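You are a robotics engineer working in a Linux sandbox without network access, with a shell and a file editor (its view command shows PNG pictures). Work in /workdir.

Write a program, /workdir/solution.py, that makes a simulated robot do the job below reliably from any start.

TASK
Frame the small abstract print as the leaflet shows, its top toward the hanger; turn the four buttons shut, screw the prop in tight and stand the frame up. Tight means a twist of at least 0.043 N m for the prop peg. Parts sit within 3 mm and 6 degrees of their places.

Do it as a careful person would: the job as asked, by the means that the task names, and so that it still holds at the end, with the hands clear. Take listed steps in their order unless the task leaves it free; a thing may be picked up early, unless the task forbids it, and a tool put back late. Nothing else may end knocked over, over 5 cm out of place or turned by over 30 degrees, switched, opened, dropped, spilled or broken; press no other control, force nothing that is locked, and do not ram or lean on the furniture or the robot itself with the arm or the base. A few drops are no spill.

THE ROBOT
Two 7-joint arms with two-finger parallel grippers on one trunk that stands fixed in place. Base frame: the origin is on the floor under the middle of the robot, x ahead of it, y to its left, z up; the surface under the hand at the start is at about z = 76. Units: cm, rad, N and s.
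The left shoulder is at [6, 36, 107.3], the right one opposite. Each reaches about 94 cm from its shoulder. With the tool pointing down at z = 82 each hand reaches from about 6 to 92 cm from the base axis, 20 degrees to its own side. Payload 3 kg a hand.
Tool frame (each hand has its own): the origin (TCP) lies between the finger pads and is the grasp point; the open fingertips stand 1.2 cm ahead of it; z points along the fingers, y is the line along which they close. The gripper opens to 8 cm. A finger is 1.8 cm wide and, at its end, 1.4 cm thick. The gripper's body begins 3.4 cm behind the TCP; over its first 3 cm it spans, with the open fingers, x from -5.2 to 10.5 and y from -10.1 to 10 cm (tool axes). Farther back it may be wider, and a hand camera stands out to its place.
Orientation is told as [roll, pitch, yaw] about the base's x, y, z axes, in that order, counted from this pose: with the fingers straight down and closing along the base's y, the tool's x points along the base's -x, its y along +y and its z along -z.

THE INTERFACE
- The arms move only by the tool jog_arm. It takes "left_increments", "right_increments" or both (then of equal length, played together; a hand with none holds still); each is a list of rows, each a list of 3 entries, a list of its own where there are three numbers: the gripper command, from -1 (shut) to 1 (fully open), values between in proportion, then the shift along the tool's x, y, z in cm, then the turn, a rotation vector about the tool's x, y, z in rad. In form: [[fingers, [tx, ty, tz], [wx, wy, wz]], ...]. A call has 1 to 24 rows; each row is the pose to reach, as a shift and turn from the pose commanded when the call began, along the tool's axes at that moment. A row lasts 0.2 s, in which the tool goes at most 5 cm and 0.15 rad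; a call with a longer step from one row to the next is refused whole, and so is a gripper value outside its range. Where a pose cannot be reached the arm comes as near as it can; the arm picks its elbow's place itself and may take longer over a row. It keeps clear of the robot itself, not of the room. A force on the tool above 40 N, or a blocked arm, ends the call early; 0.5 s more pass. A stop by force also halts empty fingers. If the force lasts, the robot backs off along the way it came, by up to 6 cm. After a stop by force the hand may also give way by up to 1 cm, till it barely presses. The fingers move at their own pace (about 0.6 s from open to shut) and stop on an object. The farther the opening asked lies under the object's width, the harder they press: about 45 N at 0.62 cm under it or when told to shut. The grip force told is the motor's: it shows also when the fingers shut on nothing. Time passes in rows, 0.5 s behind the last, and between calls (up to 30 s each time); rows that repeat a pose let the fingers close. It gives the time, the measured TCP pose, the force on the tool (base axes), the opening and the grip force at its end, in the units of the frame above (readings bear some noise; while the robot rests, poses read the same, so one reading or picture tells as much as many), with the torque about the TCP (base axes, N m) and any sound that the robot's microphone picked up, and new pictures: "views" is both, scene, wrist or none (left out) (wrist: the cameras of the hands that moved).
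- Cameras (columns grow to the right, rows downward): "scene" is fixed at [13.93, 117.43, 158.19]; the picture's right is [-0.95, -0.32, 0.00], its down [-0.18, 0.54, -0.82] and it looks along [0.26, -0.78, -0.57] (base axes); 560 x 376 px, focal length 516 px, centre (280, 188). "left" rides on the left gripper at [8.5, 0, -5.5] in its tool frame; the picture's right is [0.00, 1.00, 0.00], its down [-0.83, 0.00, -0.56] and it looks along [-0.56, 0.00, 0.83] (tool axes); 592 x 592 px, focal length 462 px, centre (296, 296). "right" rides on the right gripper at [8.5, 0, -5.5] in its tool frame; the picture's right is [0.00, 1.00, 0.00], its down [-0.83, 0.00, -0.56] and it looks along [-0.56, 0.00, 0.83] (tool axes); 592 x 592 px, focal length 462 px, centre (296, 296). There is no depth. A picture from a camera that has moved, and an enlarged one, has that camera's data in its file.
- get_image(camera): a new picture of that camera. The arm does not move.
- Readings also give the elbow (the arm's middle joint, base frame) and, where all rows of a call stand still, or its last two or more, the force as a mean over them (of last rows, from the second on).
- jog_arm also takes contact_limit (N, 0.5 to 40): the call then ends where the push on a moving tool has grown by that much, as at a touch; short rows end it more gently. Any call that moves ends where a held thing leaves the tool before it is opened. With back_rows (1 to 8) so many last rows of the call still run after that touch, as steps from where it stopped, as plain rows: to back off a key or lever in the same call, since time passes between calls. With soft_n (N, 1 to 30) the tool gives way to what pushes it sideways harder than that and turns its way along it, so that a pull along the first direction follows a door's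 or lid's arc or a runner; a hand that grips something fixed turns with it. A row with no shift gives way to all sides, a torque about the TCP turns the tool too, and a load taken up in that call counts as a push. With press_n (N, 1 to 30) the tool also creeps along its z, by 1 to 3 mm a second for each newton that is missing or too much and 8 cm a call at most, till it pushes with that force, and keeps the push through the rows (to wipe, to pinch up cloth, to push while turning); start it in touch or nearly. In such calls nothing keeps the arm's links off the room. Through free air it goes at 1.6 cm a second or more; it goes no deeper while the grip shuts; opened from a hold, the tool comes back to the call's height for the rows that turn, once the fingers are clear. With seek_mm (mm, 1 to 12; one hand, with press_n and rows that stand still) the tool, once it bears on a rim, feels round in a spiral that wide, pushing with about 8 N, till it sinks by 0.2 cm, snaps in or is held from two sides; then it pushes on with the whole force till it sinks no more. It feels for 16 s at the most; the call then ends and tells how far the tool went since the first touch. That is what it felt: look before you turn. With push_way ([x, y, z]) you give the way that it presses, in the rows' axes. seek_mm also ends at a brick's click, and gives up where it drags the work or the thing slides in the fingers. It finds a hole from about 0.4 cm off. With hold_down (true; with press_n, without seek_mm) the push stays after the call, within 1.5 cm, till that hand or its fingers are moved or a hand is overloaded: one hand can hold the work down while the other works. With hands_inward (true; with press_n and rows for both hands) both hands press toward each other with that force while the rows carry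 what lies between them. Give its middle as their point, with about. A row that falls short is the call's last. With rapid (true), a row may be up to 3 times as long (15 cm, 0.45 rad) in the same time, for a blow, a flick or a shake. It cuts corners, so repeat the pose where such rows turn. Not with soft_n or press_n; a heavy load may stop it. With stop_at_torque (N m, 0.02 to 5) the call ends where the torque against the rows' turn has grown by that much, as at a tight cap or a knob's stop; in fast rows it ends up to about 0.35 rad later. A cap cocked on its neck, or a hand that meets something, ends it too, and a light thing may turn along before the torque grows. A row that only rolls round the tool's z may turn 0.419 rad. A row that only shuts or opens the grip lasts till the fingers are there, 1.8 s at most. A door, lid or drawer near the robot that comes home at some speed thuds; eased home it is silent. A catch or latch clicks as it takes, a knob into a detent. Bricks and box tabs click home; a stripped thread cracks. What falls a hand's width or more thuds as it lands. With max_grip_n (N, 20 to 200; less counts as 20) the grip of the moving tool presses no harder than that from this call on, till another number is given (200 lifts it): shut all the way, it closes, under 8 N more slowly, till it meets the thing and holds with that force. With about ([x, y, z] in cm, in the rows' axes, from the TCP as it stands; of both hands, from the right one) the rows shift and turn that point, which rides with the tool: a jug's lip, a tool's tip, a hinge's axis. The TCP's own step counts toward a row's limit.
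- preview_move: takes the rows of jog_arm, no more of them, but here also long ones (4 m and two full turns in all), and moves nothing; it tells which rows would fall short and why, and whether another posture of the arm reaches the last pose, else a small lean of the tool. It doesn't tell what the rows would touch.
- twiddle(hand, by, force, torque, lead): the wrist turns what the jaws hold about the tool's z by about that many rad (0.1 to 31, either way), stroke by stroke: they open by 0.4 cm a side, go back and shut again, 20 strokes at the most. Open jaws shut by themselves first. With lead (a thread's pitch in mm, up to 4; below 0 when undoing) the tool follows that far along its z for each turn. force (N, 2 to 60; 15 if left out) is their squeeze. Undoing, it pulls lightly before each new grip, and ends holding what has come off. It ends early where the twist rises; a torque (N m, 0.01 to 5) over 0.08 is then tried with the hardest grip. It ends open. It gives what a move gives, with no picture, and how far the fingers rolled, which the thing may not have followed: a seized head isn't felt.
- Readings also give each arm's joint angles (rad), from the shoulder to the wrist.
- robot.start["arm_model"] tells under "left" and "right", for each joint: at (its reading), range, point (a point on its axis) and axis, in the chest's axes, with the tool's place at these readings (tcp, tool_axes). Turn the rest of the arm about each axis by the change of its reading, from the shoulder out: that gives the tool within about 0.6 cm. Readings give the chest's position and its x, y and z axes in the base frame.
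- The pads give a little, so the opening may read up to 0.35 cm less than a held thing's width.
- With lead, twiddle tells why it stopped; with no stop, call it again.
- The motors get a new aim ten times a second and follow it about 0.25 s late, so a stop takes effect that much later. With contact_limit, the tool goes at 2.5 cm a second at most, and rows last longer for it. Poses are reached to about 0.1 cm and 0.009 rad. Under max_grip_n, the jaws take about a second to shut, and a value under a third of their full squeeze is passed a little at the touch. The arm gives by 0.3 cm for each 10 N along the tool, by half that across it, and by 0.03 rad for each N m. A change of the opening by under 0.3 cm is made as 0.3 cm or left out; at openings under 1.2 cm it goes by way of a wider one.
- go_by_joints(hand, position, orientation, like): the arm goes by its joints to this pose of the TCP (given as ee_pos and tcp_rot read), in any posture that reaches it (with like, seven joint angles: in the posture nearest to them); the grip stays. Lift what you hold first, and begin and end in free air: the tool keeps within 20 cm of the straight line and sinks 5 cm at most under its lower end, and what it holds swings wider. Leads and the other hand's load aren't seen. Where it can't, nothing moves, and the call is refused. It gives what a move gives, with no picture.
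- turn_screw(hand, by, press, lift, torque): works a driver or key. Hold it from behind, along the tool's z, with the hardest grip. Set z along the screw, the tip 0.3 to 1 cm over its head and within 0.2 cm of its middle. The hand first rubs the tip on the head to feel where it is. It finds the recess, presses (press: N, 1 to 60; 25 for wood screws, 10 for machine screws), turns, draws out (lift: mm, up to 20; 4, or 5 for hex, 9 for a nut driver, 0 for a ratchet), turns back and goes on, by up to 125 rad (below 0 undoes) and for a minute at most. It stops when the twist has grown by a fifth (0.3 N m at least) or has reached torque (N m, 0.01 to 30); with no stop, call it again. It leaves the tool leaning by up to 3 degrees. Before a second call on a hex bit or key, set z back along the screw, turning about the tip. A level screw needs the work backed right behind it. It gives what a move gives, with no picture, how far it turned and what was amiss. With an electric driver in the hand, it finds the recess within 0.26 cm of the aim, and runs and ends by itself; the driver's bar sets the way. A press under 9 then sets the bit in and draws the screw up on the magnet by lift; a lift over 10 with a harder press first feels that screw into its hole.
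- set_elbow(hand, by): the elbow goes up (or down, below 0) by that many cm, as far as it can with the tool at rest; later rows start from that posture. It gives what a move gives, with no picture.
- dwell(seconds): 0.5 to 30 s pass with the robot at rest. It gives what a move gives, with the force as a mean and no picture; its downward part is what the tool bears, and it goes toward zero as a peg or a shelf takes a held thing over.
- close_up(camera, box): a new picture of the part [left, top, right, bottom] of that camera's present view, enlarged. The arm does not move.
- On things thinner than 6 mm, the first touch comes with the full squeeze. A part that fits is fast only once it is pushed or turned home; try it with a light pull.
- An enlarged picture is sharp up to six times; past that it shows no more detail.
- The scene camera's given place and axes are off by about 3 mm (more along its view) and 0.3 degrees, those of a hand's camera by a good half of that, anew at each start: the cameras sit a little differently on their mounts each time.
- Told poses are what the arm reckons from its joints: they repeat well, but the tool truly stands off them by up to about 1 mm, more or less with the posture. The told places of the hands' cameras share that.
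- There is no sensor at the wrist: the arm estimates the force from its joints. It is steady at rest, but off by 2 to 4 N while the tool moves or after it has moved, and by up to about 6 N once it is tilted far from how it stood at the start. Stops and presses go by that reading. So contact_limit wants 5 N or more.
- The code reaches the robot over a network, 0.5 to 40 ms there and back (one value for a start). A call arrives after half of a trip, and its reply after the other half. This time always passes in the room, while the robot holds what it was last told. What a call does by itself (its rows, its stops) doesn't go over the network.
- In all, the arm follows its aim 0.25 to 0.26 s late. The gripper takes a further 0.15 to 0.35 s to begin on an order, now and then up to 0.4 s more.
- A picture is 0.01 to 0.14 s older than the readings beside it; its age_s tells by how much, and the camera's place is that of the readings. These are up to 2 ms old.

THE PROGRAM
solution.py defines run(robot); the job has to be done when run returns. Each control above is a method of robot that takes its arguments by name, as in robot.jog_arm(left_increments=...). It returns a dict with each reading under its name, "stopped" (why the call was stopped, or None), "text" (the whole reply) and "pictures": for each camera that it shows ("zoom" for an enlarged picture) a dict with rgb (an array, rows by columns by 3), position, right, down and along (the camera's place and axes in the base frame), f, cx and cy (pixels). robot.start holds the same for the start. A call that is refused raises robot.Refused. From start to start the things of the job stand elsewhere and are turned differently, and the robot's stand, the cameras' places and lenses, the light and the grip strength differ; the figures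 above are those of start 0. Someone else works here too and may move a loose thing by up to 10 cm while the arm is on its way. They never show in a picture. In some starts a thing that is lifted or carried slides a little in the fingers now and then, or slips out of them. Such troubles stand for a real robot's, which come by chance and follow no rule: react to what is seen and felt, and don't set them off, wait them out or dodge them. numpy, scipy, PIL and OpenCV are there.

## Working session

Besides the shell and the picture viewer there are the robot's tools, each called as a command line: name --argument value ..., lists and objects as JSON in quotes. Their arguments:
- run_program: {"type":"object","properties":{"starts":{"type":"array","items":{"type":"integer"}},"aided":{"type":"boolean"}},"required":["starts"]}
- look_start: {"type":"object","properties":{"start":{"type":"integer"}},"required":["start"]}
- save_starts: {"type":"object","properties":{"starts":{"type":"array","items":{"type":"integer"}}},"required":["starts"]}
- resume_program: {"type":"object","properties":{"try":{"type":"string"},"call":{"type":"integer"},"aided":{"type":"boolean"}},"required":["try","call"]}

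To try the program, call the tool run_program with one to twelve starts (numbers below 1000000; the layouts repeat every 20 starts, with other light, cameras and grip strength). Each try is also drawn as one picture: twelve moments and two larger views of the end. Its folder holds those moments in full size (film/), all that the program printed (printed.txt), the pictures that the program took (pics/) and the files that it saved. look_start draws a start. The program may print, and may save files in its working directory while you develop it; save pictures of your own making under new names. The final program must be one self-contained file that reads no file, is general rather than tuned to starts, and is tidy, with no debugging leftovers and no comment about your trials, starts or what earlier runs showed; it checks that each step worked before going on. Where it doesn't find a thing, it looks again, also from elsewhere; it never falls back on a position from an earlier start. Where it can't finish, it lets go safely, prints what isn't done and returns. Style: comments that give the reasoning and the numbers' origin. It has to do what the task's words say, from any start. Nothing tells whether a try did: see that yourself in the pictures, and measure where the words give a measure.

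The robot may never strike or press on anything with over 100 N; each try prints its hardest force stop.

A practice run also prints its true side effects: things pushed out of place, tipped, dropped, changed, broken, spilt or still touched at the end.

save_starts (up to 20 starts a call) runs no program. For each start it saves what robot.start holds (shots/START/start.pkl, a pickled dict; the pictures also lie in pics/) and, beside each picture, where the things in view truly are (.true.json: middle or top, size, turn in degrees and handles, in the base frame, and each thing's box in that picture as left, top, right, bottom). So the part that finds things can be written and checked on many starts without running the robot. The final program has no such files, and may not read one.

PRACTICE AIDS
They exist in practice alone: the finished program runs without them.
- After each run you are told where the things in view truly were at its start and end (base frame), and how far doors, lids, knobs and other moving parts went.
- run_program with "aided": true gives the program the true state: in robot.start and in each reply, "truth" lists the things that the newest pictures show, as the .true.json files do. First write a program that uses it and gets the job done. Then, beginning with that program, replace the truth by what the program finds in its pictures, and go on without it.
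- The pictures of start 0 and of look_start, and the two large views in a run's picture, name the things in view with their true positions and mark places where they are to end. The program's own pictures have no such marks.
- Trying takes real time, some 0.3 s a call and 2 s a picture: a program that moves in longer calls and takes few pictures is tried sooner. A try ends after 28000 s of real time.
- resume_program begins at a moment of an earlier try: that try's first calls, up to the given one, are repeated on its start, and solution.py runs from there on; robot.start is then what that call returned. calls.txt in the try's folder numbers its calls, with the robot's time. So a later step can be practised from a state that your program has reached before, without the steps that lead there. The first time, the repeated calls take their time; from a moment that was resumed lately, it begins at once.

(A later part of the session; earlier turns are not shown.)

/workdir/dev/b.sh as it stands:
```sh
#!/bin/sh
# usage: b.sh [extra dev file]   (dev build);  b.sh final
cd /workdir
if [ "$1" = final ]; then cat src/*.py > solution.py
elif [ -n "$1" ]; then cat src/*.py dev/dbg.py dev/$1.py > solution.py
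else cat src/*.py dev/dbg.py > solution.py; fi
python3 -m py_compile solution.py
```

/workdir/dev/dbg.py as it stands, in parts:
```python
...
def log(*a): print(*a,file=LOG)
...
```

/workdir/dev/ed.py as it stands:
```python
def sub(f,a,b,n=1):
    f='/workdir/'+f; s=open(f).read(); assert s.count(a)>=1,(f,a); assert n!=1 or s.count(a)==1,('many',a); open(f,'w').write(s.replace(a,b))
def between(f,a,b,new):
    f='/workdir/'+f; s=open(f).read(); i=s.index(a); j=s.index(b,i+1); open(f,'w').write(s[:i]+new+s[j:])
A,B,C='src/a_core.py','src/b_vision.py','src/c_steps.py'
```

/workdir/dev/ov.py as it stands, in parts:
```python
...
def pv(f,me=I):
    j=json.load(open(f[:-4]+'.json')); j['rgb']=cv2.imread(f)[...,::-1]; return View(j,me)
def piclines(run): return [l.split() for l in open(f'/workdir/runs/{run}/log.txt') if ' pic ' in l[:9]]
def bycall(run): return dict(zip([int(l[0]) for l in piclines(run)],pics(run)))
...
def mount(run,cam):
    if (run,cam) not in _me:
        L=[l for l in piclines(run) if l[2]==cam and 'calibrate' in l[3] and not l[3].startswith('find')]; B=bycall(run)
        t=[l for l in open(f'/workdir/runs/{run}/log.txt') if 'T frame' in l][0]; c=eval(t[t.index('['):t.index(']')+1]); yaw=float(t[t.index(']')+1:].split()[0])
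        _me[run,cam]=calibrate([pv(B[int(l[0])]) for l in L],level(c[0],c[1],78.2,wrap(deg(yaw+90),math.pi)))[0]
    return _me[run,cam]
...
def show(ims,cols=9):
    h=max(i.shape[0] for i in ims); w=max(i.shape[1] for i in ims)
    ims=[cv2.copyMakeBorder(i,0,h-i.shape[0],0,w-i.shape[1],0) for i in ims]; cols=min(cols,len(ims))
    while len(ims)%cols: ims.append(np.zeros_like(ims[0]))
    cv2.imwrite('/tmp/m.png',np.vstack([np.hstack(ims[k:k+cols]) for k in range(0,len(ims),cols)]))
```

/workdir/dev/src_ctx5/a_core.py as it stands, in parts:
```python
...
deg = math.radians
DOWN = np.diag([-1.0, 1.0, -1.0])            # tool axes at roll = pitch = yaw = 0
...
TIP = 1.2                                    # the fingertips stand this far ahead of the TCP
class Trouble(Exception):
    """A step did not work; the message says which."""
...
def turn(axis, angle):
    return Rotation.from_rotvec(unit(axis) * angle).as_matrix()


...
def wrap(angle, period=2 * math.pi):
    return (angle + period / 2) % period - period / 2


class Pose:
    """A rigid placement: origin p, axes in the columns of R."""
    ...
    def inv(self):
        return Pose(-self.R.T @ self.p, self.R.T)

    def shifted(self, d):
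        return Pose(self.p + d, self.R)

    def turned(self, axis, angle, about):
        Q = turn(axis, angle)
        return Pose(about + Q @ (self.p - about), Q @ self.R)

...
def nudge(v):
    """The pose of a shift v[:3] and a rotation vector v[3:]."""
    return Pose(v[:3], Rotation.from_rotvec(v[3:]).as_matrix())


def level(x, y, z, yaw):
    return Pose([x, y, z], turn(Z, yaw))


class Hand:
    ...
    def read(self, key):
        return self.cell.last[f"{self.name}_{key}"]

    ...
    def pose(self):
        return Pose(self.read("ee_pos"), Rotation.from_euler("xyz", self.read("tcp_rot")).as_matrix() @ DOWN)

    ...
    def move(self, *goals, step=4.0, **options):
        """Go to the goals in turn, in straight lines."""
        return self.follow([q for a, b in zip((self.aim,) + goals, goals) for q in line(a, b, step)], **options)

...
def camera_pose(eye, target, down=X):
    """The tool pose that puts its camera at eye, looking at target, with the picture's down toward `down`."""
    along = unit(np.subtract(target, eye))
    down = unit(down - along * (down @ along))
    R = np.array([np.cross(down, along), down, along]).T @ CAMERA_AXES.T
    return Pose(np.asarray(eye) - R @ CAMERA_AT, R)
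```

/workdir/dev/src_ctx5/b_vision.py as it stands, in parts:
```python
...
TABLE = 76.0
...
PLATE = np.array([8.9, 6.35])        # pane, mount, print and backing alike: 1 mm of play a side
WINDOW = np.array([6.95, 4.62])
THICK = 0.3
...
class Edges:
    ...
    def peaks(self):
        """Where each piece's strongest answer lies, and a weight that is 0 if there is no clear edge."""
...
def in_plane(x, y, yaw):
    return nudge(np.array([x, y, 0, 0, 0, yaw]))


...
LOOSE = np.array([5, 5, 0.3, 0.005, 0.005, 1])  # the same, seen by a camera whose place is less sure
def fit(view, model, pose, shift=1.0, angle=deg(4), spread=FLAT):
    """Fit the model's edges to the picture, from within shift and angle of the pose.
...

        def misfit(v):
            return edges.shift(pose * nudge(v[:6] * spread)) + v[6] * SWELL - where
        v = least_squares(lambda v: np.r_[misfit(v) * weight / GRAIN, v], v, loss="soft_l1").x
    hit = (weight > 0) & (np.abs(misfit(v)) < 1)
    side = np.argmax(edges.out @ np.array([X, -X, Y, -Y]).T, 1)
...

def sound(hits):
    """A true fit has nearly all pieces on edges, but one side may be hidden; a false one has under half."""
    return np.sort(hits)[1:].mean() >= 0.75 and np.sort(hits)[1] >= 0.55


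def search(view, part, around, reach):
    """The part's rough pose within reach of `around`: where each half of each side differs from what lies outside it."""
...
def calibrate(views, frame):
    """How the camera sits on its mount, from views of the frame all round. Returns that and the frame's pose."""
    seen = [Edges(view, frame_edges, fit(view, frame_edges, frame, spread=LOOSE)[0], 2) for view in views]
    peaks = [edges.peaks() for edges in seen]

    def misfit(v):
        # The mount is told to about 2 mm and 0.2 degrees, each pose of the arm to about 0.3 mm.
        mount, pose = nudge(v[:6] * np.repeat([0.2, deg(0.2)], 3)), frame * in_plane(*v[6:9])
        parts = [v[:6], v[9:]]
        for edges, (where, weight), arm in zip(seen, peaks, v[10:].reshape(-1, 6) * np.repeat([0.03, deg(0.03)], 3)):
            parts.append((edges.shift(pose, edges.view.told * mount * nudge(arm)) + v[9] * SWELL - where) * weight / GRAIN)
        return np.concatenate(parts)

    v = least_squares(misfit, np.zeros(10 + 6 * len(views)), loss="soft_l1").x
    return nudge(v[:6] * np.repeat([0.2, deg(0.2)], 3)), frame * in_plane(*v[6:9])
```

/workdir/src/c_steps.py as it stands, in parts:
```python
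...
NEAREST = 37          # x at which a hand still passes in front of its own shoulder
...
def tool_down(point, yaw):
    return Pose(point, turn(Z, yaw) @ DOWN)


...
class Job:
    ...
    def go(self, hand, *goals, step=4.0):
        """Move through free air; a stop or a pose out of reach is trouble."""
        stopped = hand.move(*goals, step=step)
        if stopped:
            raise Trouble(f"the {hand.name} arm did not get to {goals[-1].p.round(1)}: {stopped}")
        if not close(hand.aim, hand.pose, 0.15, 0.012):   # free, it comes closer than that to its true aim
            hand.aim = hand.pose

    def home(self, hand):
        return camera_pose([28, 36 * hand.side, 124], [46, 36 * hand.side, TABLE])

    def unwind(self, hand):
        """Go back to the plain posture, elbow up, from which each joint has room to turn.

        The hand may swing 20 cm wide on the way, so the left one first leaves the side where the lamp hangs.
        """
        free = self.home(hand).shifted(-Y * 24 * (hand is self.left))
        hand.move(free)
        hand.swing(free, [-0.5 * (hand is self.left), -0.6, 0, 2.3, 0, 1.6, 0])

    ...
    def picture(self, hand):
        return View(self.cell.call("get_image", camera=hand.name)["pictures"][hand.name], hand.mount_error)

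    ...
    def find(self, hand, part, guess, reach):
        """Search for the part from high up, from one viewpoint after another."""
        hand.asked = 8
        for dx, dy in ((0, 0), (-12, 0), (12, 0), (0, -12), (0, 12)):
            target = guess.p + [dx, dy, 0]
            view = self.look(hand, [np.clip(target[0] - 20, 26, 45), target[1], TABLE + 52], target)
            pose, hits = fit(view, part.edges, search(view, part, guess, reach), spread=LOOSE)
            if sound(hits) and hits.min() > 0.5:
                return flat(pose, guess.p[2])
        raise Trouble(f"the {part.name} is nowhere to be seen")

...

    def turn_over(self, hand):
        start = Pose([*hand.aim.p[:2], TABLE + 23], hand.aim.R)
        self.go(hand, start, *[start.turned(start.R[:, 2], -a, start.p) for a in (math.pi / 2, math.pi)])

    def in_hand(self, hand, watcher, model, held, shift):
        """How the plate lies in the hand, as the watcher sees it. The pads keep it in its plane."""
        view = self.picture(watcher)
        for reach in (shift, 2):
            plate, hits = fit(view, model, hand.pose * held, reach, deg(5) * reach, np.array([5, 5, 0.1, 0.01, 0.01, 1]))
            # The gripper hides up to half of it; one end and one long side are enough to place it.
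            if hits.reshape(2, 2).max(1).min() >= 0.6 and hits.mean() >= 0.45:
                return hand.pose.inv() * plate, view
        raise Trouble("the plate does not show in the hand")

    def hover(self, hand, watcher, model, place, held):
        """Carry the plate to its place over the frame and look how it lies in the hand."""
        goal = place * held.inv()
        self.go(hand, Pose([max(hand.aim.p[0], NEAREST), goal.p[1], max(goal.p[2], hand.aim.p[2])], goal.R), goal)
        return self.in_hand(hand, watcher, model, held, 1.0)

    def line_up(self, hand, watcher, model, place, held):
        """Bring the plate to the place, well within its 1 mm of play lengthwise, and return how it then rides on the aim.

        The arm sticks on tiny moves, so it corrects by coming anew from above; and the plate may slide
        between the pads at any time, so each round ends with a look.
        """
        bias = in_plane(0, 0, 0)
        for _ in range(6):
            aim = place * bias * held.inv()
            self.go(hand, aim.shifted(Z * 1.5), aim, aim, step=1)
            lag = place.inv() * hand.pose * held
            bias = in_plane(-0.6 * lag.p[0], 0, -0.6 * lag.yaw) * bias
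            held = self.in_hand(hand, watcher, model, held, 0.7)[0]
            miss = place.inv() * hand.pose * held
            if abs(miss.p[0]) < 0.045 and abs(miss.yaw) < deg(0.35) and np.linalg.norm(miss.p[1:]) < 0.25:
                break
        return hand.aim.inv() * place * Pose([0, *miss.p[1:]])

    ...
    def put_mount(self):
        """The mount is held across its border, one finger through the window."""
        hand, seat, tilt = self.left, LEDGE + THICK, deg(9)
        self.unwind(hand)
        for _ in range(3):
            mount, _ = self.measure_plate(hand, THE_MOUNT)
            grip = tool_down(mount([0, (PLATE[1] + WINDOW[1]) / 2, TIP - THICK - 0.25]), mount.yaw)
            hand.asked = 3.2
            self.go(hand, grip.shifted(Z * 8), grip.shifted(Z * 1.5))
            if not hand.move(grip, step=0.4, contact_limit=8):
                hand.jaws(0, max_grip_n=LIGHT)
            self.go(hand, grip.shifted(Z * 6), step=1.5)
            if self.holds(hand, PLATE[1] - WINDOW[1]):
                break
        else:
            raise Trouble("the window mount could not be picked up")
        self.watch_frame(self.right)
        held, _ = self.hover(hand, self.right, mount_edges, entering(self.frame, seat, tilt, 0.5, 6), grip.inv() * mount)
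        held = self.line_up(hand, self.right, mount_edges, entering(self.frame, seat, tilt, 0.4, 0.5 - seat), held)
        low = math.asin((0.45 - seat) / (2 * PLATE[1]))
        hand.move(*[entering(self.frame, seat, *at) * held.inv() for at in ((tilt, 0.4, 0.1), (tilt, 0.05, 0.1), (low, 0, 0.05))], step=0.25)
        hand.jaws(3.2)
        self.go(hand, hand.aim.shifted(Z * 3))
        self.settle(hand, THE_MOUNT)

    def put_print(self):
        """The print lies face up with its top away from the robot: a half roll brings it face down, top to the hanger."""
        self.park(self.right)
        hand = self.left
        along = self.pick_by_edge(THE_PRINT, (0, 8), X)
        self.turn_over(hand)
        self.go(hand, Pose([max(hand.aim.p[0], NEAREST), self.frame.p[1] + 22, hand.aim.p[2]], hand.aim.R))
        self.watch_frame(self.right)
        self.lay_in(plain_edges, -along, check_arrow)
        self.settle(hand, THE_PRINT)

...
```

View /tmp/m.png

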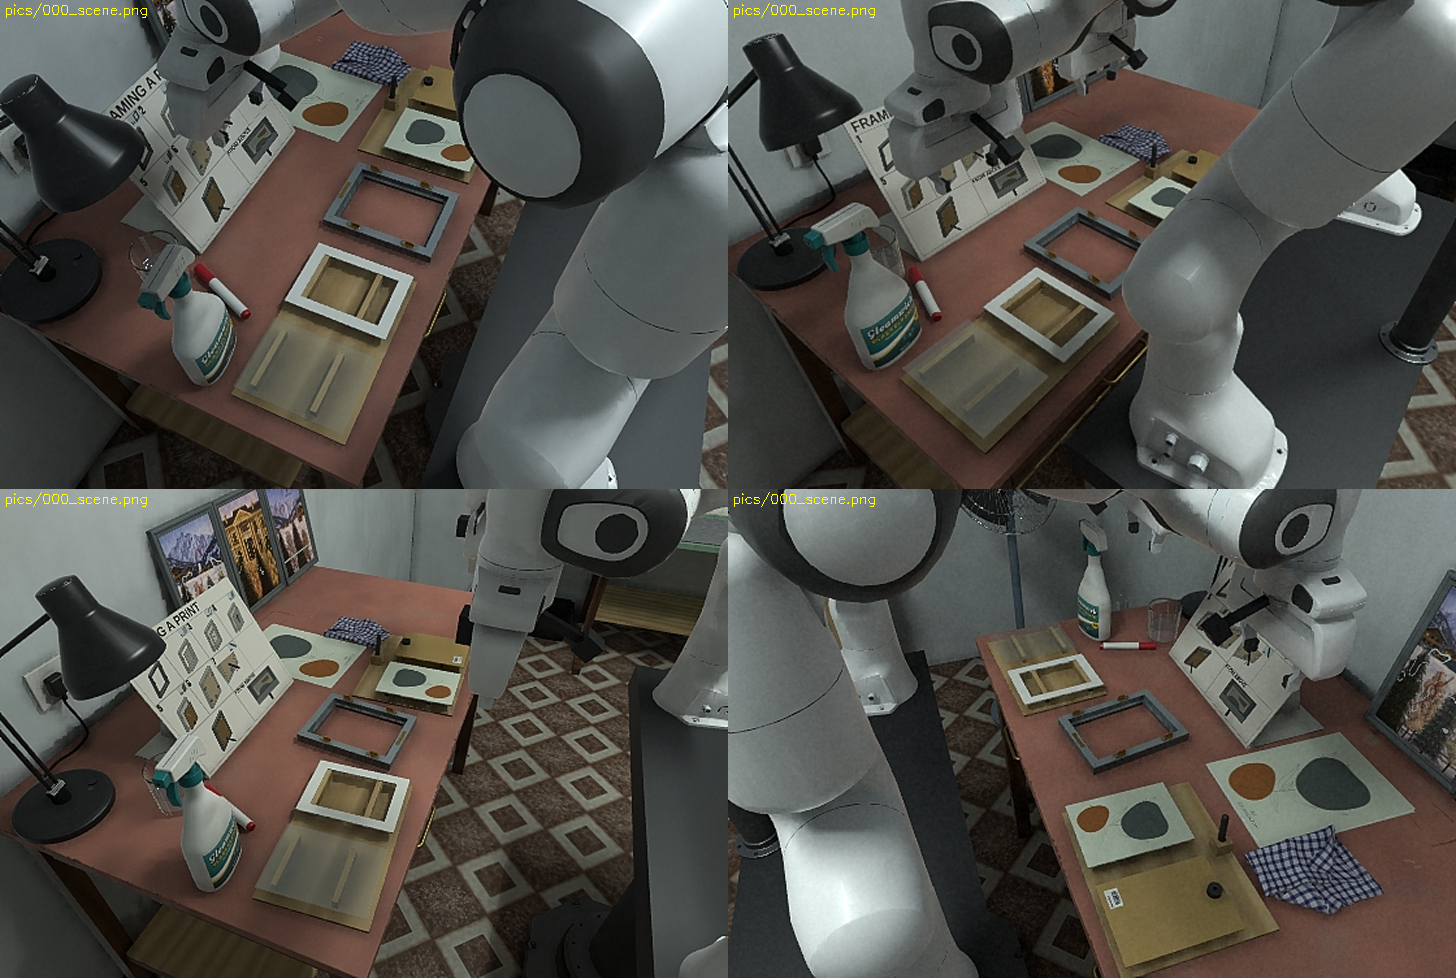

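```bash
cd /workdir && for r in runs/03[679]_start*; do echo "$(basename $r) $(grep -E ' l jog put_mount' $r/log.txt | sed -n 2p | sed 's/  */ /g;s/F.* q//;s/.*put_mount//') | $(grep -E ' l jog line_up<put_mount' $r/log.txt | sed -n 1p | sed 's/  */ /g;s/.* q//') | $(grep -E ' l jog line_up<lay_in' $r/log.txt | sed -n '1p;$p' | sed 's/  */ /g;s/.* q//' | tr '\n' ' ')"; done; grep -E '^(11[0-9]|12[0-5]) l|T print' runs/039_start39/log.txt | sed 's/  */ /g' | cut -c1-140
```

```text
036_start1  [36.71 30.28 79.54]  [-0.2, 0.1, 0.2, 3.0, -0.3, 0.1, 0.5]  |  [-0.1, 0.5, 0.6, 2.3, -0.7, 0.7, 1.1]  |  [0.3, 0.2, 0.1, 2.4, 1.5, 0.7, -0.9]   [-0.8, 0.8, 1.2, 2.5, 0.6, 0.2, -0.4]  
036_start17  [30.59 24.59 79.54]  [-0.9, -0.6, 1.8, 2.9, 1.5, 0.6, -0.6]  |  [-1.2, -0.9, 2.0, 2.3, 1.0, 0.9, 0.0]  |  [0.5, 0.2, 0.0, 2.5, 1.6, 0.7, -0.9]   [-0.8, 0.9, 1.3, 2.6, 0.3, 0.0, -0.1]  
036_start3  [56.87 28.42 79.54]  [-0.1, 0.4, 0.2, 2.3, -0.3, 0.4, 0.3]  |  [0.3, 0.8, 0.2, 1.5, -0.4, 0.9, 0.7]  |  [-0.1, 0.7, 0.5, 1.7, 0.9, 0.7, -0.4]   [-0.4, 0.9, 0.8, 1.7, 0.3, 0.5, -0.1]  
036_start4  [37.96 26.39 79.61]  [-0.1, 0.1, 0.3, 2.9, -0.4, 0.1, 0.6]  |  [0.0, 0.5, 0.6, 2.2, -0.7, 0.7, 1.1]  |  [0.4, 0.3, 0.1, 2.3, 1.5, 0.7, -0.8]   [-0.8, 0.9, 1.2, 2.5, -0.1, 0.1, 0.2]  
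036_start5  [45.7 42.68 79.59]  [-0.3, 0.2, 0.1, 2.7, -0.1, 0.2, -0.1]  |  [-0.0, 0.4, 0.2, 2.2, -0.5, 0.6, 0.6]  |  [-0.1, 0.4, 0.1, 2.2, 1.1, 0.9, -0.8]   [-0.9, 0.6, 1.0, 2.2, 0.6, 0.6, -0.5]  
036_start9  [67.08 29.93 79.57]  [-0.1, 0.6, 0.2, 2.0, -0.3, 0.6, 0.3]  |  [0.2, 1.1, 0.2, 1.0, -0.4, 1.1, 0.5]  |  [-0.2, 1.0, 0.5, 1.4, 0.5, 0.8, -0.2]   [-0.3, 1.1, 0.7, 1.3, 0.3, 0.8, -0.1]  
037_start10  [52.81 27.58 79.56]  [-0.1, 0.4, 0.2, 2.5, -0.2, 0.3, 0.4]  |  [0.3, 0.7, 0.3, 1.8, -0.4, 0.8, 0.8]  |  [-0.0, 0.6, 0.4, 2.0, 1.1, 0.6, -0.6]   [-0.5, 0.9, 1.0, 2.0, 0.3, 0.4, -0.1]  
037_start11  [41.62 26.15 79.52]  [-0.1, 0.2, 0.3, 2.8, -0.3, 0.2, 0.6]  |  [0.1, 0.6, 0.5, 2.0, -0.6, 0.8, 1.0]  |  [0.3, 0.4, 0.2, 2.2, 1.4, 0.7, -0.8]   [-0.6, 0.9, 1.1, 2.3, 0.2, 0.2, -0.0]  
037_start6  [46.67 41.32 79.48]  [-0.3, 0.3, 0.1, 2.7, -0.1, 0.2, -0.1]  |  [0.0, 0.5, 0.3, 2.1, -0.5, 0.6, 0.7]  |  [-0.1, 0.4, 0.2, 2.2, 1.1, 0.9, -0.8]   [-0.8, 0.7, 1.0, 2.2, 0.6, 0.6, -0.5]  
037_start7  [47.6 29.66 79.58]  [-0.1, 0.3, 0.2, 2.6, -0.2, 0.2, 0.3]  |  [0.2, 0.6, 0.3, 2.0, -0.5, 0.7, 0.8]  |  [0.1, 0.4, 0.3, 2.1, 1.2, 0.7, -0.7]   [-0.7, 0.8, 1.1, 2.2, 0.4, 0.4, -0.2]  
037_start8  [41.36 31.08 79.56]  [-0.1, 0.2, 0.2, 2.8, -0.3, 0.2, 0.3]  |  [0.1, 0.5, 0.5, 2.1, -0.6, 0.7, 1.0]  |  [0.2, 0.3, 0.2, 2.3, 1.4, 0.7, -0.8]   [-0.8, 0.9, 1.2, 2.4, 0.1, 0.2, 0.0]  
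037_start9  [67.03 29.9 79.61]  [-0.1, 0.6, 0.2, 2.0, -0.3, 0.6, 0.3]  |  [0.3, 1.1, 0.2, 1.1, -0.3, 1.1, 0.5]  |  [-0.2, 1.0, 0.5, 1.4, 0.5, 0.8, -0.2]   [-0.3, 1.1, 0.7, 1.3, 0.3, 0.8, -0.1]  
039_start20  [48.17 39.37 79.56]  [-0.2, 0.3, 0.1, 2.6, -0.1, 0.2, 0.0]  |  [0.1, 0.5, 0.3, 2.2, -0.5, 0.6, 0.7]  |  [-0.1, 0.4, 0.2, 2.2, 1.2, 0.8, -0.8]   [-0.8, 0.7, 1.0, 2.2, 0.6, 0.5, -0.4]  
039_start32  [32.12 40.67 79.56]  [-1.4, -0.9, 1.8, 3.0, 1.6, 0.9, -1.2]  |  [-1.2, -1.1, 1.8, 2.5, 1.3, 1.0, -0.4]  |  [0.2, 0.1, 0.0, 2.6, 1.4, 0.8, -1.0]   [0.2, 0.1, 0.0, 2.6, 1.4, 0.8, -1.0]  
039_start33  [32.09 37.93 79.55]  [-1.2, -1.2, 1.8, 3.0, 1.7, 1.1, -1.0]  |  [-1.1, -1.3, 1.8, 2.4, 1.4, 1.2, -0.3]  |  [0.3, 0.1, 0.1, 2.6, 1.5, 0.8, -1.0]   [-1.0, 0.5, 1.3, 2.6, 1.0, 0.3, -0.7]  
039_start34  |  |  [0.1, 0.4, 0.2, 2.1, 1.2, 0.8, -0.7]   [0.1, 0.4, 0.2, 2.1, 1.2, 0.8, -0.7]  
039_start35  |  |  [-0.1, 0.5, 0.3, 2.0, 1.1, 0.8, -0.7]   [-0.1, 0.5, 0.3, 2.0, 1.1, 0.8, -0.7]  
039_start36  [46.65 42.72 79.58]  [-0.3, 0.3, 0.1, 2.7, -0.1, 0.2, -0.1]  |  [-0.0, 0.4, 0.2, 2.2, -0.5, 0.6, 0.6]  |  [-0.1, 0.4, 0.1, 2.2, 1.1, 0.9, -0.8]   [-0.9, 0.7, 1.0, 2.3, 0.6, 0.6, -0.5]  
039_start38  |  | 
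039_start39  [36.39 27.82 79.55]  [-0.1, 0.1, 0.3, 3.0, -0.3, 0.1, 0.4]  |  [-0.0, 0.5, 0.6, 2.2, -0.7, 0.7, 1.1]  |  [0.3, 0.3, 0.2, 2.4, 1.5, 0.7, -0.9]   [0.3, 0.3, 0.2, 2.4, 1.5, 0.7, -0.9]  
 T print [36.5, -20.3, 78.7] -90.0 0 [78.6, 78.9]
 T printB [39.0, -28.3, 77.6] -90.0 0 [76.0, 79.2]
112 l jog unwind<pick_by_edge [ 34.93 11.91 116.71] F [ 0.8 -0.8 -1.2] w 7.58 q [-0.2, -0.6, 0.7, 2.2, 0.4, 1.6, 0.3] 
113 l go_ unwind<pick_by_edge [ 34.97 12. 116.63] F [1.3 1.2 0.2] w 7.58 q [0.0, -0.5, 0.5, 2.2, 0.3, 1.6, 0.4] 
114 l jog look_down<measure [ 38.59 -14.18 104.14] F [2.3 0.8 1.3] w 7.58 q [0.2, 0.4, 0.7, 1.8, 0.3, 1.3, 0.7] 
116 l jog pinch_up<pick_by_edge [ 34.94 -14.79 95.23] F [ 1.1 0.9 -0.2] w 3.01 q [0.3, 0.4, 0.8, 2.1, -0.4, 0.9, -0.3] 
117 l jog pinch_up<pick_by_edge [ 34.92 -13.18 81.75] F [ 2.2 0.4 -1.1] w 3.01 q [0.4, 0.6, 0.4, 2.3, -1.1, -0.2, -1.4] 
118 l jog pinch_up<pick_by_edge [ 35.01 -14.79 79.19] F [2.7 1. 2.6] w 3.01 q [0.5, 0.7, 0.3, 2.2, -1.0, -0.2, -1.4] 
 T print [36.6, -20.4, 78.9] -90.0 1 [78.6, 79.1]
119 l jog pinch_up<pick_by_edge [ 35.09 -14.82 79.49] F [1.7 1.6 6.1] w 1.93 q [0.5, 0.7, 0.3, 2.2, -1.0, -0.3, -1.4] 
 T print [36.5, -20.9, 80.9] -90.0 25 [78.0, 83.7]
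120 l jog pinch_up<pick_by_edge [ 35.01 -15.26 83.78] F [0.2 0.5 1.9] w 0.64 q [0.5, 0.7, 0.3, 2.2, -1.0, -0.4, -1.4] 
 T print [36.5, -21.8, 82.1] -89.0 42 [77.7, 86.4]
121 l jog pinch_up<pick_by_edge [ 35.03 -16.92 86.39] F [2.1 2.7 0.7] w 0.23 q [0.5, 0.6, 0.3, 2.2, -1.0, -0.5, -1.4] 
 T print [36.5, -21.7, 87.0] -89.0 42 [82.7, 91.4]
122 l jog pinch_up<pick_by_edge [ 34.97 -16.91 91.32] F [ 3.6 0.1 -0.8] w 0.23 q [0.4, 0.6, 0.4, 2.2, -1.1, -0.4, -1.2] 
 T print [33.8, -21.3, 94.1] -89.0 131 [86.7, 101.5]
123 l jog turn_over<put_print [ 34.99 -16.86 98.88] F [ 2.7 -0.1 -0.1] w 0.23 q [0.8, 0.4, -0.0, 2.1, -1.6, -0.6, 2.1] 
124 l jog turn_over<put_print [ 35. -16.84 98.87] F [ 2.7 0.4 -0.3] w 0.23 q [0.8, 0.4, -0.0, 2.1, -1.6, -0.6, 2.1] 
 T print [33.8, -21.2, 88.1] -89.0 131 [80.7, 95.6]
 T print [33.5, -21.5, 82.8] -93.0 137 [76.0, 89.6]
 T print [33.3, -21.6, 82.6] -95.0 139 [76.0, 89.2]
 T print [32.9, -23.4, 78.8] -86.0 178 [78.2, 79.3]
```

```bash
cd /workdir && grep ' pic right' runs/039_start35/log.txt | tail -5; grep ' pic right' runs/039_start34/log.txt | tail -4; python3 - <<'E'
exec(open('/workdir/dev/ov.py').read())
ims=[]
for run,c0,c1 in (('039_start35',71,77),('039_start34',72,78),('039_start35',71,75)):
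    B=bycall(run); a,b=(cv2.imread(B[c]).astype(np.float32) for c in (c0,c1))
    k=np.median(b[400:440,150:450]/a[400:440,150:450])
    ims.append(cv2.resize(np.clip(128+4*(b-a*k),0,255).astype(np.uint8)[180:450,130:470],None,fx=1.6,fy=1.6))
show(ims)
E
```

```text
31 pic right calibrate<survey
71 pic right measure<measure_frame<watch_frame
73 pic right in_hand<hover<lay_in
75 pic right in_hand<line_up<lay_in
77 pic right in_hand<line_up<lay_in
72 pic right measure<measure_frame<watch_frame
74 pic right in_hand<hover<lay_in
76 pic right in_hand<line_up<lay_in
78 pic right in_hand<line_up<lay_in<stdin>:5: RuntimeWarning: divide by zero encountered in divide
<stdin>:5: RuntimeWarning: invalid value encountered in divide
<stdin>:6: RuntimeWarning: invalid value encountered in cast
```

View /tmp/m.png

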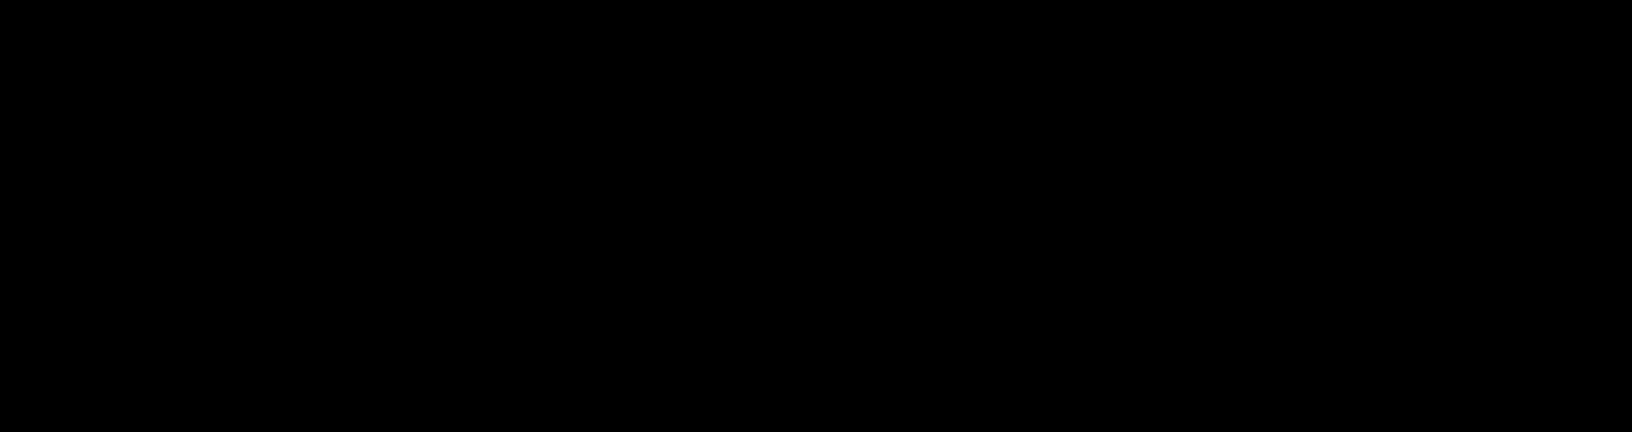

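```bash
cd /workdir && python3 - <<'E'
exec(open('/workdir/dev/ov.py').read())
ims=[]
for run,c0,c1 in (('039_start35',71,77),('039_start34',72,78),('039_start35',71,75)):
    B=bycall(run); a,b=(cv2.imread(B[c]).astype(np.float32) for c in (c0,c1))
    k=np.median(b[440:470,200:400])/np.median(a[440:470,200:400]); print(k, pv(B[c0]).told.p, pv(B[c1]).told.p)
    ims.append(cv2.resize(np.clip(128+4*(b-a*k),0,255).astype(np.uint8)[180:450,130:470],None,fx=1.6,fy=1.6))
show(ims)
E
```

```text
1.0375 [ 62.13  -8.67 111.18] [ 62.06  -8.63 111.17]
1.1029412 [ 59.26 -12.37 111.18] [ 59.23 -12.36 111.2 ]
0.9625 [ 62.13  -8.67 111.18] [ 62.06  -8.63 111.17]
```

View /tmp/m.png

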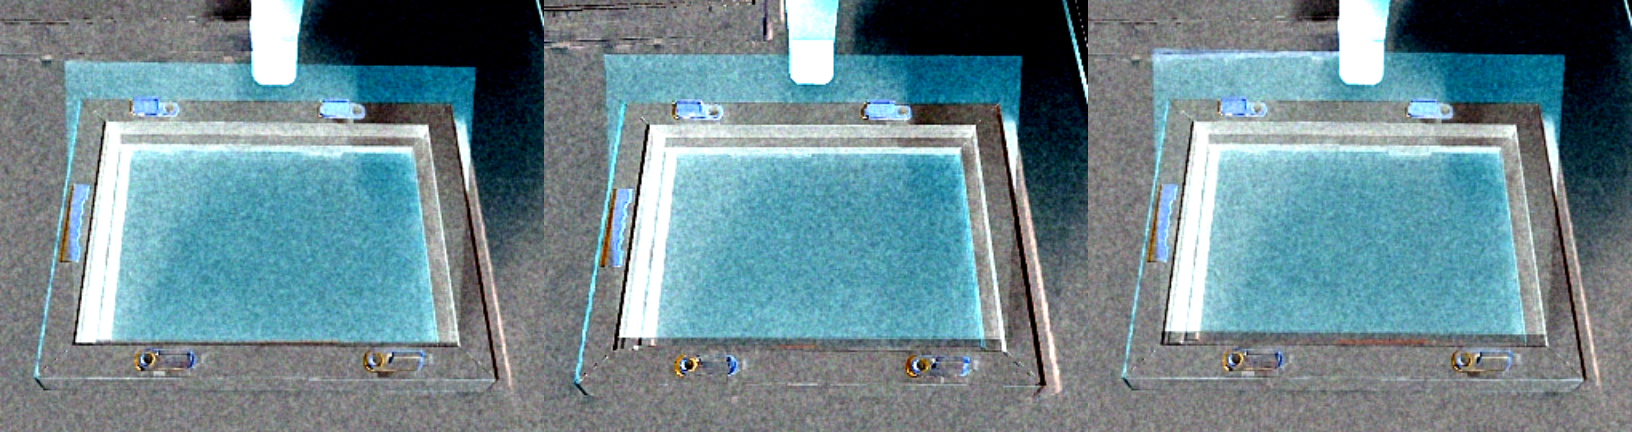

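```bash
cd /workdir && python3 - <<'E'
exec(open('/workdir/dev/ed.py').read())
sub(B,'''def sound(hits):''','''def fit_loosely(view, model, pose):
    """A fit for a camera that is not yet calibrated: things may seem 1 cm nearer or farther than they are."""
    return max((fit(view, model, pose.shifted(Z * dz), spread=LOOSE) for dz in (0, 0.6, -0.6)), key=lambda found: found[1].sum())


def sound(hits):''')
sub(B,'fit(view, frame_edges, frame, spread=LOOSE)[0]','fit_loosely(view, frame_edges, frame)[0]')
sub(C,'fit(view, part.edges, search(view, part, guess, reach), spread=LOOSE)','fit_loosely(view, part.edges, search(view, part, guess, reach))')
sub(C,'''        return camera_pose([28, 36 * hand.side, 124], [46, 36 * hand.side, TABLE])
''','''        """Out to the side, where the other hand does not meet it, and short of the lamp."""
        return camera_pose([28, 50 * hand.side, 124], [46, 50 * hand.side, TABLE])
''')
sub(C,'free = self.home(hand).shifted(-Y * 24 * (hand is self.left))','free = self.home(hand).shifted(Y * (-38 if hand is self.left else 14))')
between(C,'''    def turn_over(self, hand):''','''    def hover(''','''    def turn_over(self, hand):
        """Roll the plate half round. Only on the way to the hand's own side has the wrist room for all of that."""
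        start = Pose([*hand.aim.p[:2], TABLE + 23], hand.aim.R)
        end = np.array([max(start.p[0], NEAREST + 3), self.frame.p[1] + 22, start.p[2]])
        self.go(hand, start, *[start.turned(start.R[:, 2], -math.pi * s, start.p).shifted((end - start.p) * s ** 2) for s in (0.25, 0.5, 0.75, 1)])

    def in_hand(self, hand, watcher, model, held):
        """How the plate lies in the hand, as the watcher sees it. The pads keep it in its plane."""
        for _ in range(3):
            view, found = self.picture(watcher), []
            for reach in (0.8, 2):
                plate, hits = fit(view, model, hand.pose * held, reach, deg(5) * reach, np.array([5, 5, 0.1, 0.01, 0.01, 1]))
                # The gripper hides up to half of a plate, and the pane shows only against the table. A piece of
                # an end and a long side place it. Had it slid farther than the pads are long, it would be gone.
                end, side = hits.reshape(2, 2).max(1)
                if end >= 0.3 and side >= 0.5 and np.linalg.norm((plate * held.inv()).p - hand.pose.p) < 1.5:
                    found.append((hits.mean() - 0.1 * reach, hand.pose.inv() * plate))
            if found:
                return max(found, key=lambda candidate: candidate[0])[1], view
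            watcher.move(watcher.aim.shifted([3, 2 * watcher.side, 0]))
        raise Trouble("the plate does not show in the hand")

''')
sub(C,'self.in_hand(hand, watcher, model, held, 1.0)','self.in_hand(hand, watcher, model, held)')
sub(C,'self.in_hand(hand, watcher, model, held, 0.7)','self.in_hand(hand, watcher, model, held)')
sub(C,'''        self.go(hand, Pose([max(hand.aim.p[0], NEAREST), self.frame.p[1] + 22, hand.aim.p[2]], hand.aim.R))
''','')
sub(C,'''            grip = tool_down(mount([0, (PLATE[1] + WINDOW[1]) / 2, TIP - THICK - 0.25]), mount.yaw)
''','''            # Close before the shoulder the elbow cannot fold enough, so there the wrist is kept farther out.
            near = np.interp(mount.p[0], [31, 39], [1, 0])
            grip = mount * Pose([2.7 * near, (PLATE[1] + WINDOW[1]) / 2, TIP - THICK - 0.25 + 0.17 * near], turn(Y, deg(12) * near) @ DOWN)
''')
E
cat > dev/t5.py <<'E'
# calibration and in-hand check on logged runs
exec(open('/workdir/dev/ov.py').read())
import time
for run in sys.argv[1:]:
    out=[]
    for cam in('right','left'):
        t=time.time(); me=mount(run,cam); dt=time.time()-t
        L=[l for l in piclines(run) if l[2]==cam and 'calibrate' in l[3] and not l[3].startswith('find')]; B=bycall(run)
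        t=[l for l in open(f'/workdir/runs/{run}/log.txt') if 'T frame' in l][0]; c=eval(t[t.index('['):t.index(']')+1]); yaw=float(t[t.index(']')+1:].split()[0])
        fr=level(c[0],c[1],78.2,wrap(deg(yaw+90),math.pi))
        F=[fit(pv(B[int(l[0])],me),frame_edges,fr) for l in L]
        P=np.array([f[0].p[:2] for f in F])
        out.append('%s %s sd%s e%s h%.2f %.1fs'%(cam[0],me.p,P.std(0),P.mean(0)-c[:2],min(f[1].mean() for f in F),dt))
    print(run,*out)
E
python3 dev/t5.py $(ls runs | grep -E '^03[679]_')
```

```text
036_start1 r [ 0.26  0.05 -0.55] sd[0.02 0.01] e[-0.05 -0.01] h0.95 0.7s l [-0.13  0.04 -0.08] sd[0.03 0.02] e[0.01 0.01] h0.97 0.7s
036_start17 r [-0.09  0.07  0.06] sd[0.02 0.02] e[-0.06 -0.01] h0.97 0.6s l [-0.05  0.05 -0.  ] sd[0.01 0.01] e[0.04 0.04] h0.95 0.7s
036_start3 r [-0.08 -0.14 -0.01] sd[0.01 0.02] e[-0.1  -0.03] h0.97 0.7s l [-0.1   0.11  0.01] sd[0.01 0.02] e[-0.05  0.08] h0.97 0.6s
036_start4 r [-0.16  0.08 -0.06] sd[0.01 0.01] e[ 0.14 -0.07] h0.97 0.6s l [-0.07  0.02 -0.48] sd[0.01 0.01] e[ 0.09 -0.04] h0.97 0.7s
036_start5 r [0.25 0.1  0.23] sd[0.01 0.02] e[-0.01  0.22] h0.95 0.7s l [ 0.12 -0.11 -0.12] sd[0.04 0.01] e[0.01 0.1 ] h0.97 0.6s
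036_start9 r [ 0.09  0.07 -0.16] sd[0.04 0.01] e[-0.1   0.04] h0.95 0.6s l [-0.05  0.18  0.2 ] sd[0.01 0.02] e[ 0.05 -0.03] h0.97 0.6s
037_start10 r [0.12 0.09 0.07] sd[0.06 0.04] e[-0.02 -0.11] h0.97 0.6s l [-0.    0.12  0.14] sd[0.06 0.06] e[ 0.01 -0.14] h0.97 0.6s
037_start11 r [ 0.18 -0.09  0.07] sd[0.02 0.02] e[ 0.04 -0.13] h0.97 0.6s l [ 0.03  0.01 -0.38] sd[0.03 0.01] e[ 0.02 -0.05] h0.97 0.6s
037_start6 r [ 0.05 -0.06  0.35] sd[0.09 0.01] e[0.07 0.13] h0.95 0.6s l [-0.11 -0.07  0.  ] sd[0.03 0.05] e[-0.01  0.09] h0.97 0.6s
037_start7 r [ 0.12  0.14 -0.33] sd[0.02 0.02] e[ 0.15 -0.08] h0.97 0.6s l [-0.    0.01  0.05] sd[0.02 0.02] e[ 0.07 -0.09] h0.97 0.6s
037_start8 r [ 0.03  0.03 -0.14] sd[0.01 0.02] e[0.03 0.  ] h0.97 0.6s l [ 0.14 -0.1   0.02] sd[0.02 0.02] e[-0.04  0.03] h0.97 0.7s
037_start9 r [ 0.1   0.08 -0.18] sd[0.02 0.01] e[-0.1   0.03] h0.95 0.6s l [-0.05  0.19  0.18] sd[0.01 0.02] e[ 0.05 -0.05] h0.97 0.6s
039_start20 r [-0.01  0.09 -0.07] sd[0.01 0.04] e[ 0.16 -0.2 ] h0.97 0.6s l [ 0.06  0.21 -0.36] sd[0.03 0.04] e[ 0.08 -0.1 ] h0.97 0.6s
039_start32 r [-0.12 -0.06 -0.05] sd[0.1  0.03] e[-0.18  0.12] h1.00 0.6s l [-0.07 -0.08  0.06] sd[0.02 0.02] e[0.   0.12] h0.97 0.7s
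039_start33 r [-0.17  0.06 -0.04] sd[0.04 0.01] e[-0.1   0.08] h0.95 0.6s l [ 0.   -0.11 -0.06] sd[0.02 0.04] e[0.01 0.01] h0.95 0.6s
039_start34 r [ 0.09 -0.17 -0.06] sd[0.05 0.01] e[-0.07 -0.19] h1.00 0.6s l [-0.08  0.02 -0.26] sd[0.01 0.04] e[ 0.   -0.12] h0.86 0.6s
039_start35 r [-0.14  0.1  -0.42] sd[0.03 0.01] e[ 0.07 -0.25] h0.97 0.6s l [0.   0.15 0.18] sd[0.02 0.02] e[ 0.09 -0.07] h1.00 0.6s
039_start36 r [-0.15 -0.02  0.12] sd[0.01 0.02] e[0.12 0.04] h0.97 0.6s l [ 0.06  0.05 -0.09] sd[0.02 0.01] e[0.06 0.01] h0.97 0.6s
039_start38 r [0.08 0.01 0.61] sd[0.04 0.03] e[ 0.12 -0.  ] h0.97 0.6s l [-0.07 -0.08 -0.17] sd[0.03 0.01] e[0.08 0.  ] h0.97 0.6s
039_start39 r [-0.06  0.11  0.19] sd[0.01 0.01] e[-0.06  0.11] h0.94 0.6s l [-0.06  0.11 -0.15] sd[0.01 0.01] e[-0.01  0.07] h0.97 0.6s
```

```bash
cd /workdir && python3 - <<'E'
exec(open('/workdir/dev/ed.py').read())
sub(B,'''    def misfit(v):
        # The mount is told to about 2 mm and 0.2 degrees, each pose of the arm to about 0.3 mm.
        mount, pose = nudge(v[:6] * np.repeat([0.2, deg(0.2)], 3)), frame * in_plane(*v[6:9])
''','''    # The mount is told to about 1.5 mm (more along the view) and 0.2 degrees, each pose of the arm to about 0.3 mm.
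    spread = np.r_[0.15, 0.15, 0.35, [deg(0.2)] * 3]

    def misfit(v):
        mount, pose = nudge(v[:6] * spread), frame * in_plane(*v[6:9])
''')
sub(B,'return nudge(v[:6] * np.repeat([0.2, deg(0.2)], 3)), frame','return nudge(v[:6] * spread), frame')
sub(B,'''    peaks = [edges.peaks() for edges in seen]

''','''    peaks = [edges.peaks() for edges in seen]
''')
E
dev/b.sh
```

```text
(no output)
```

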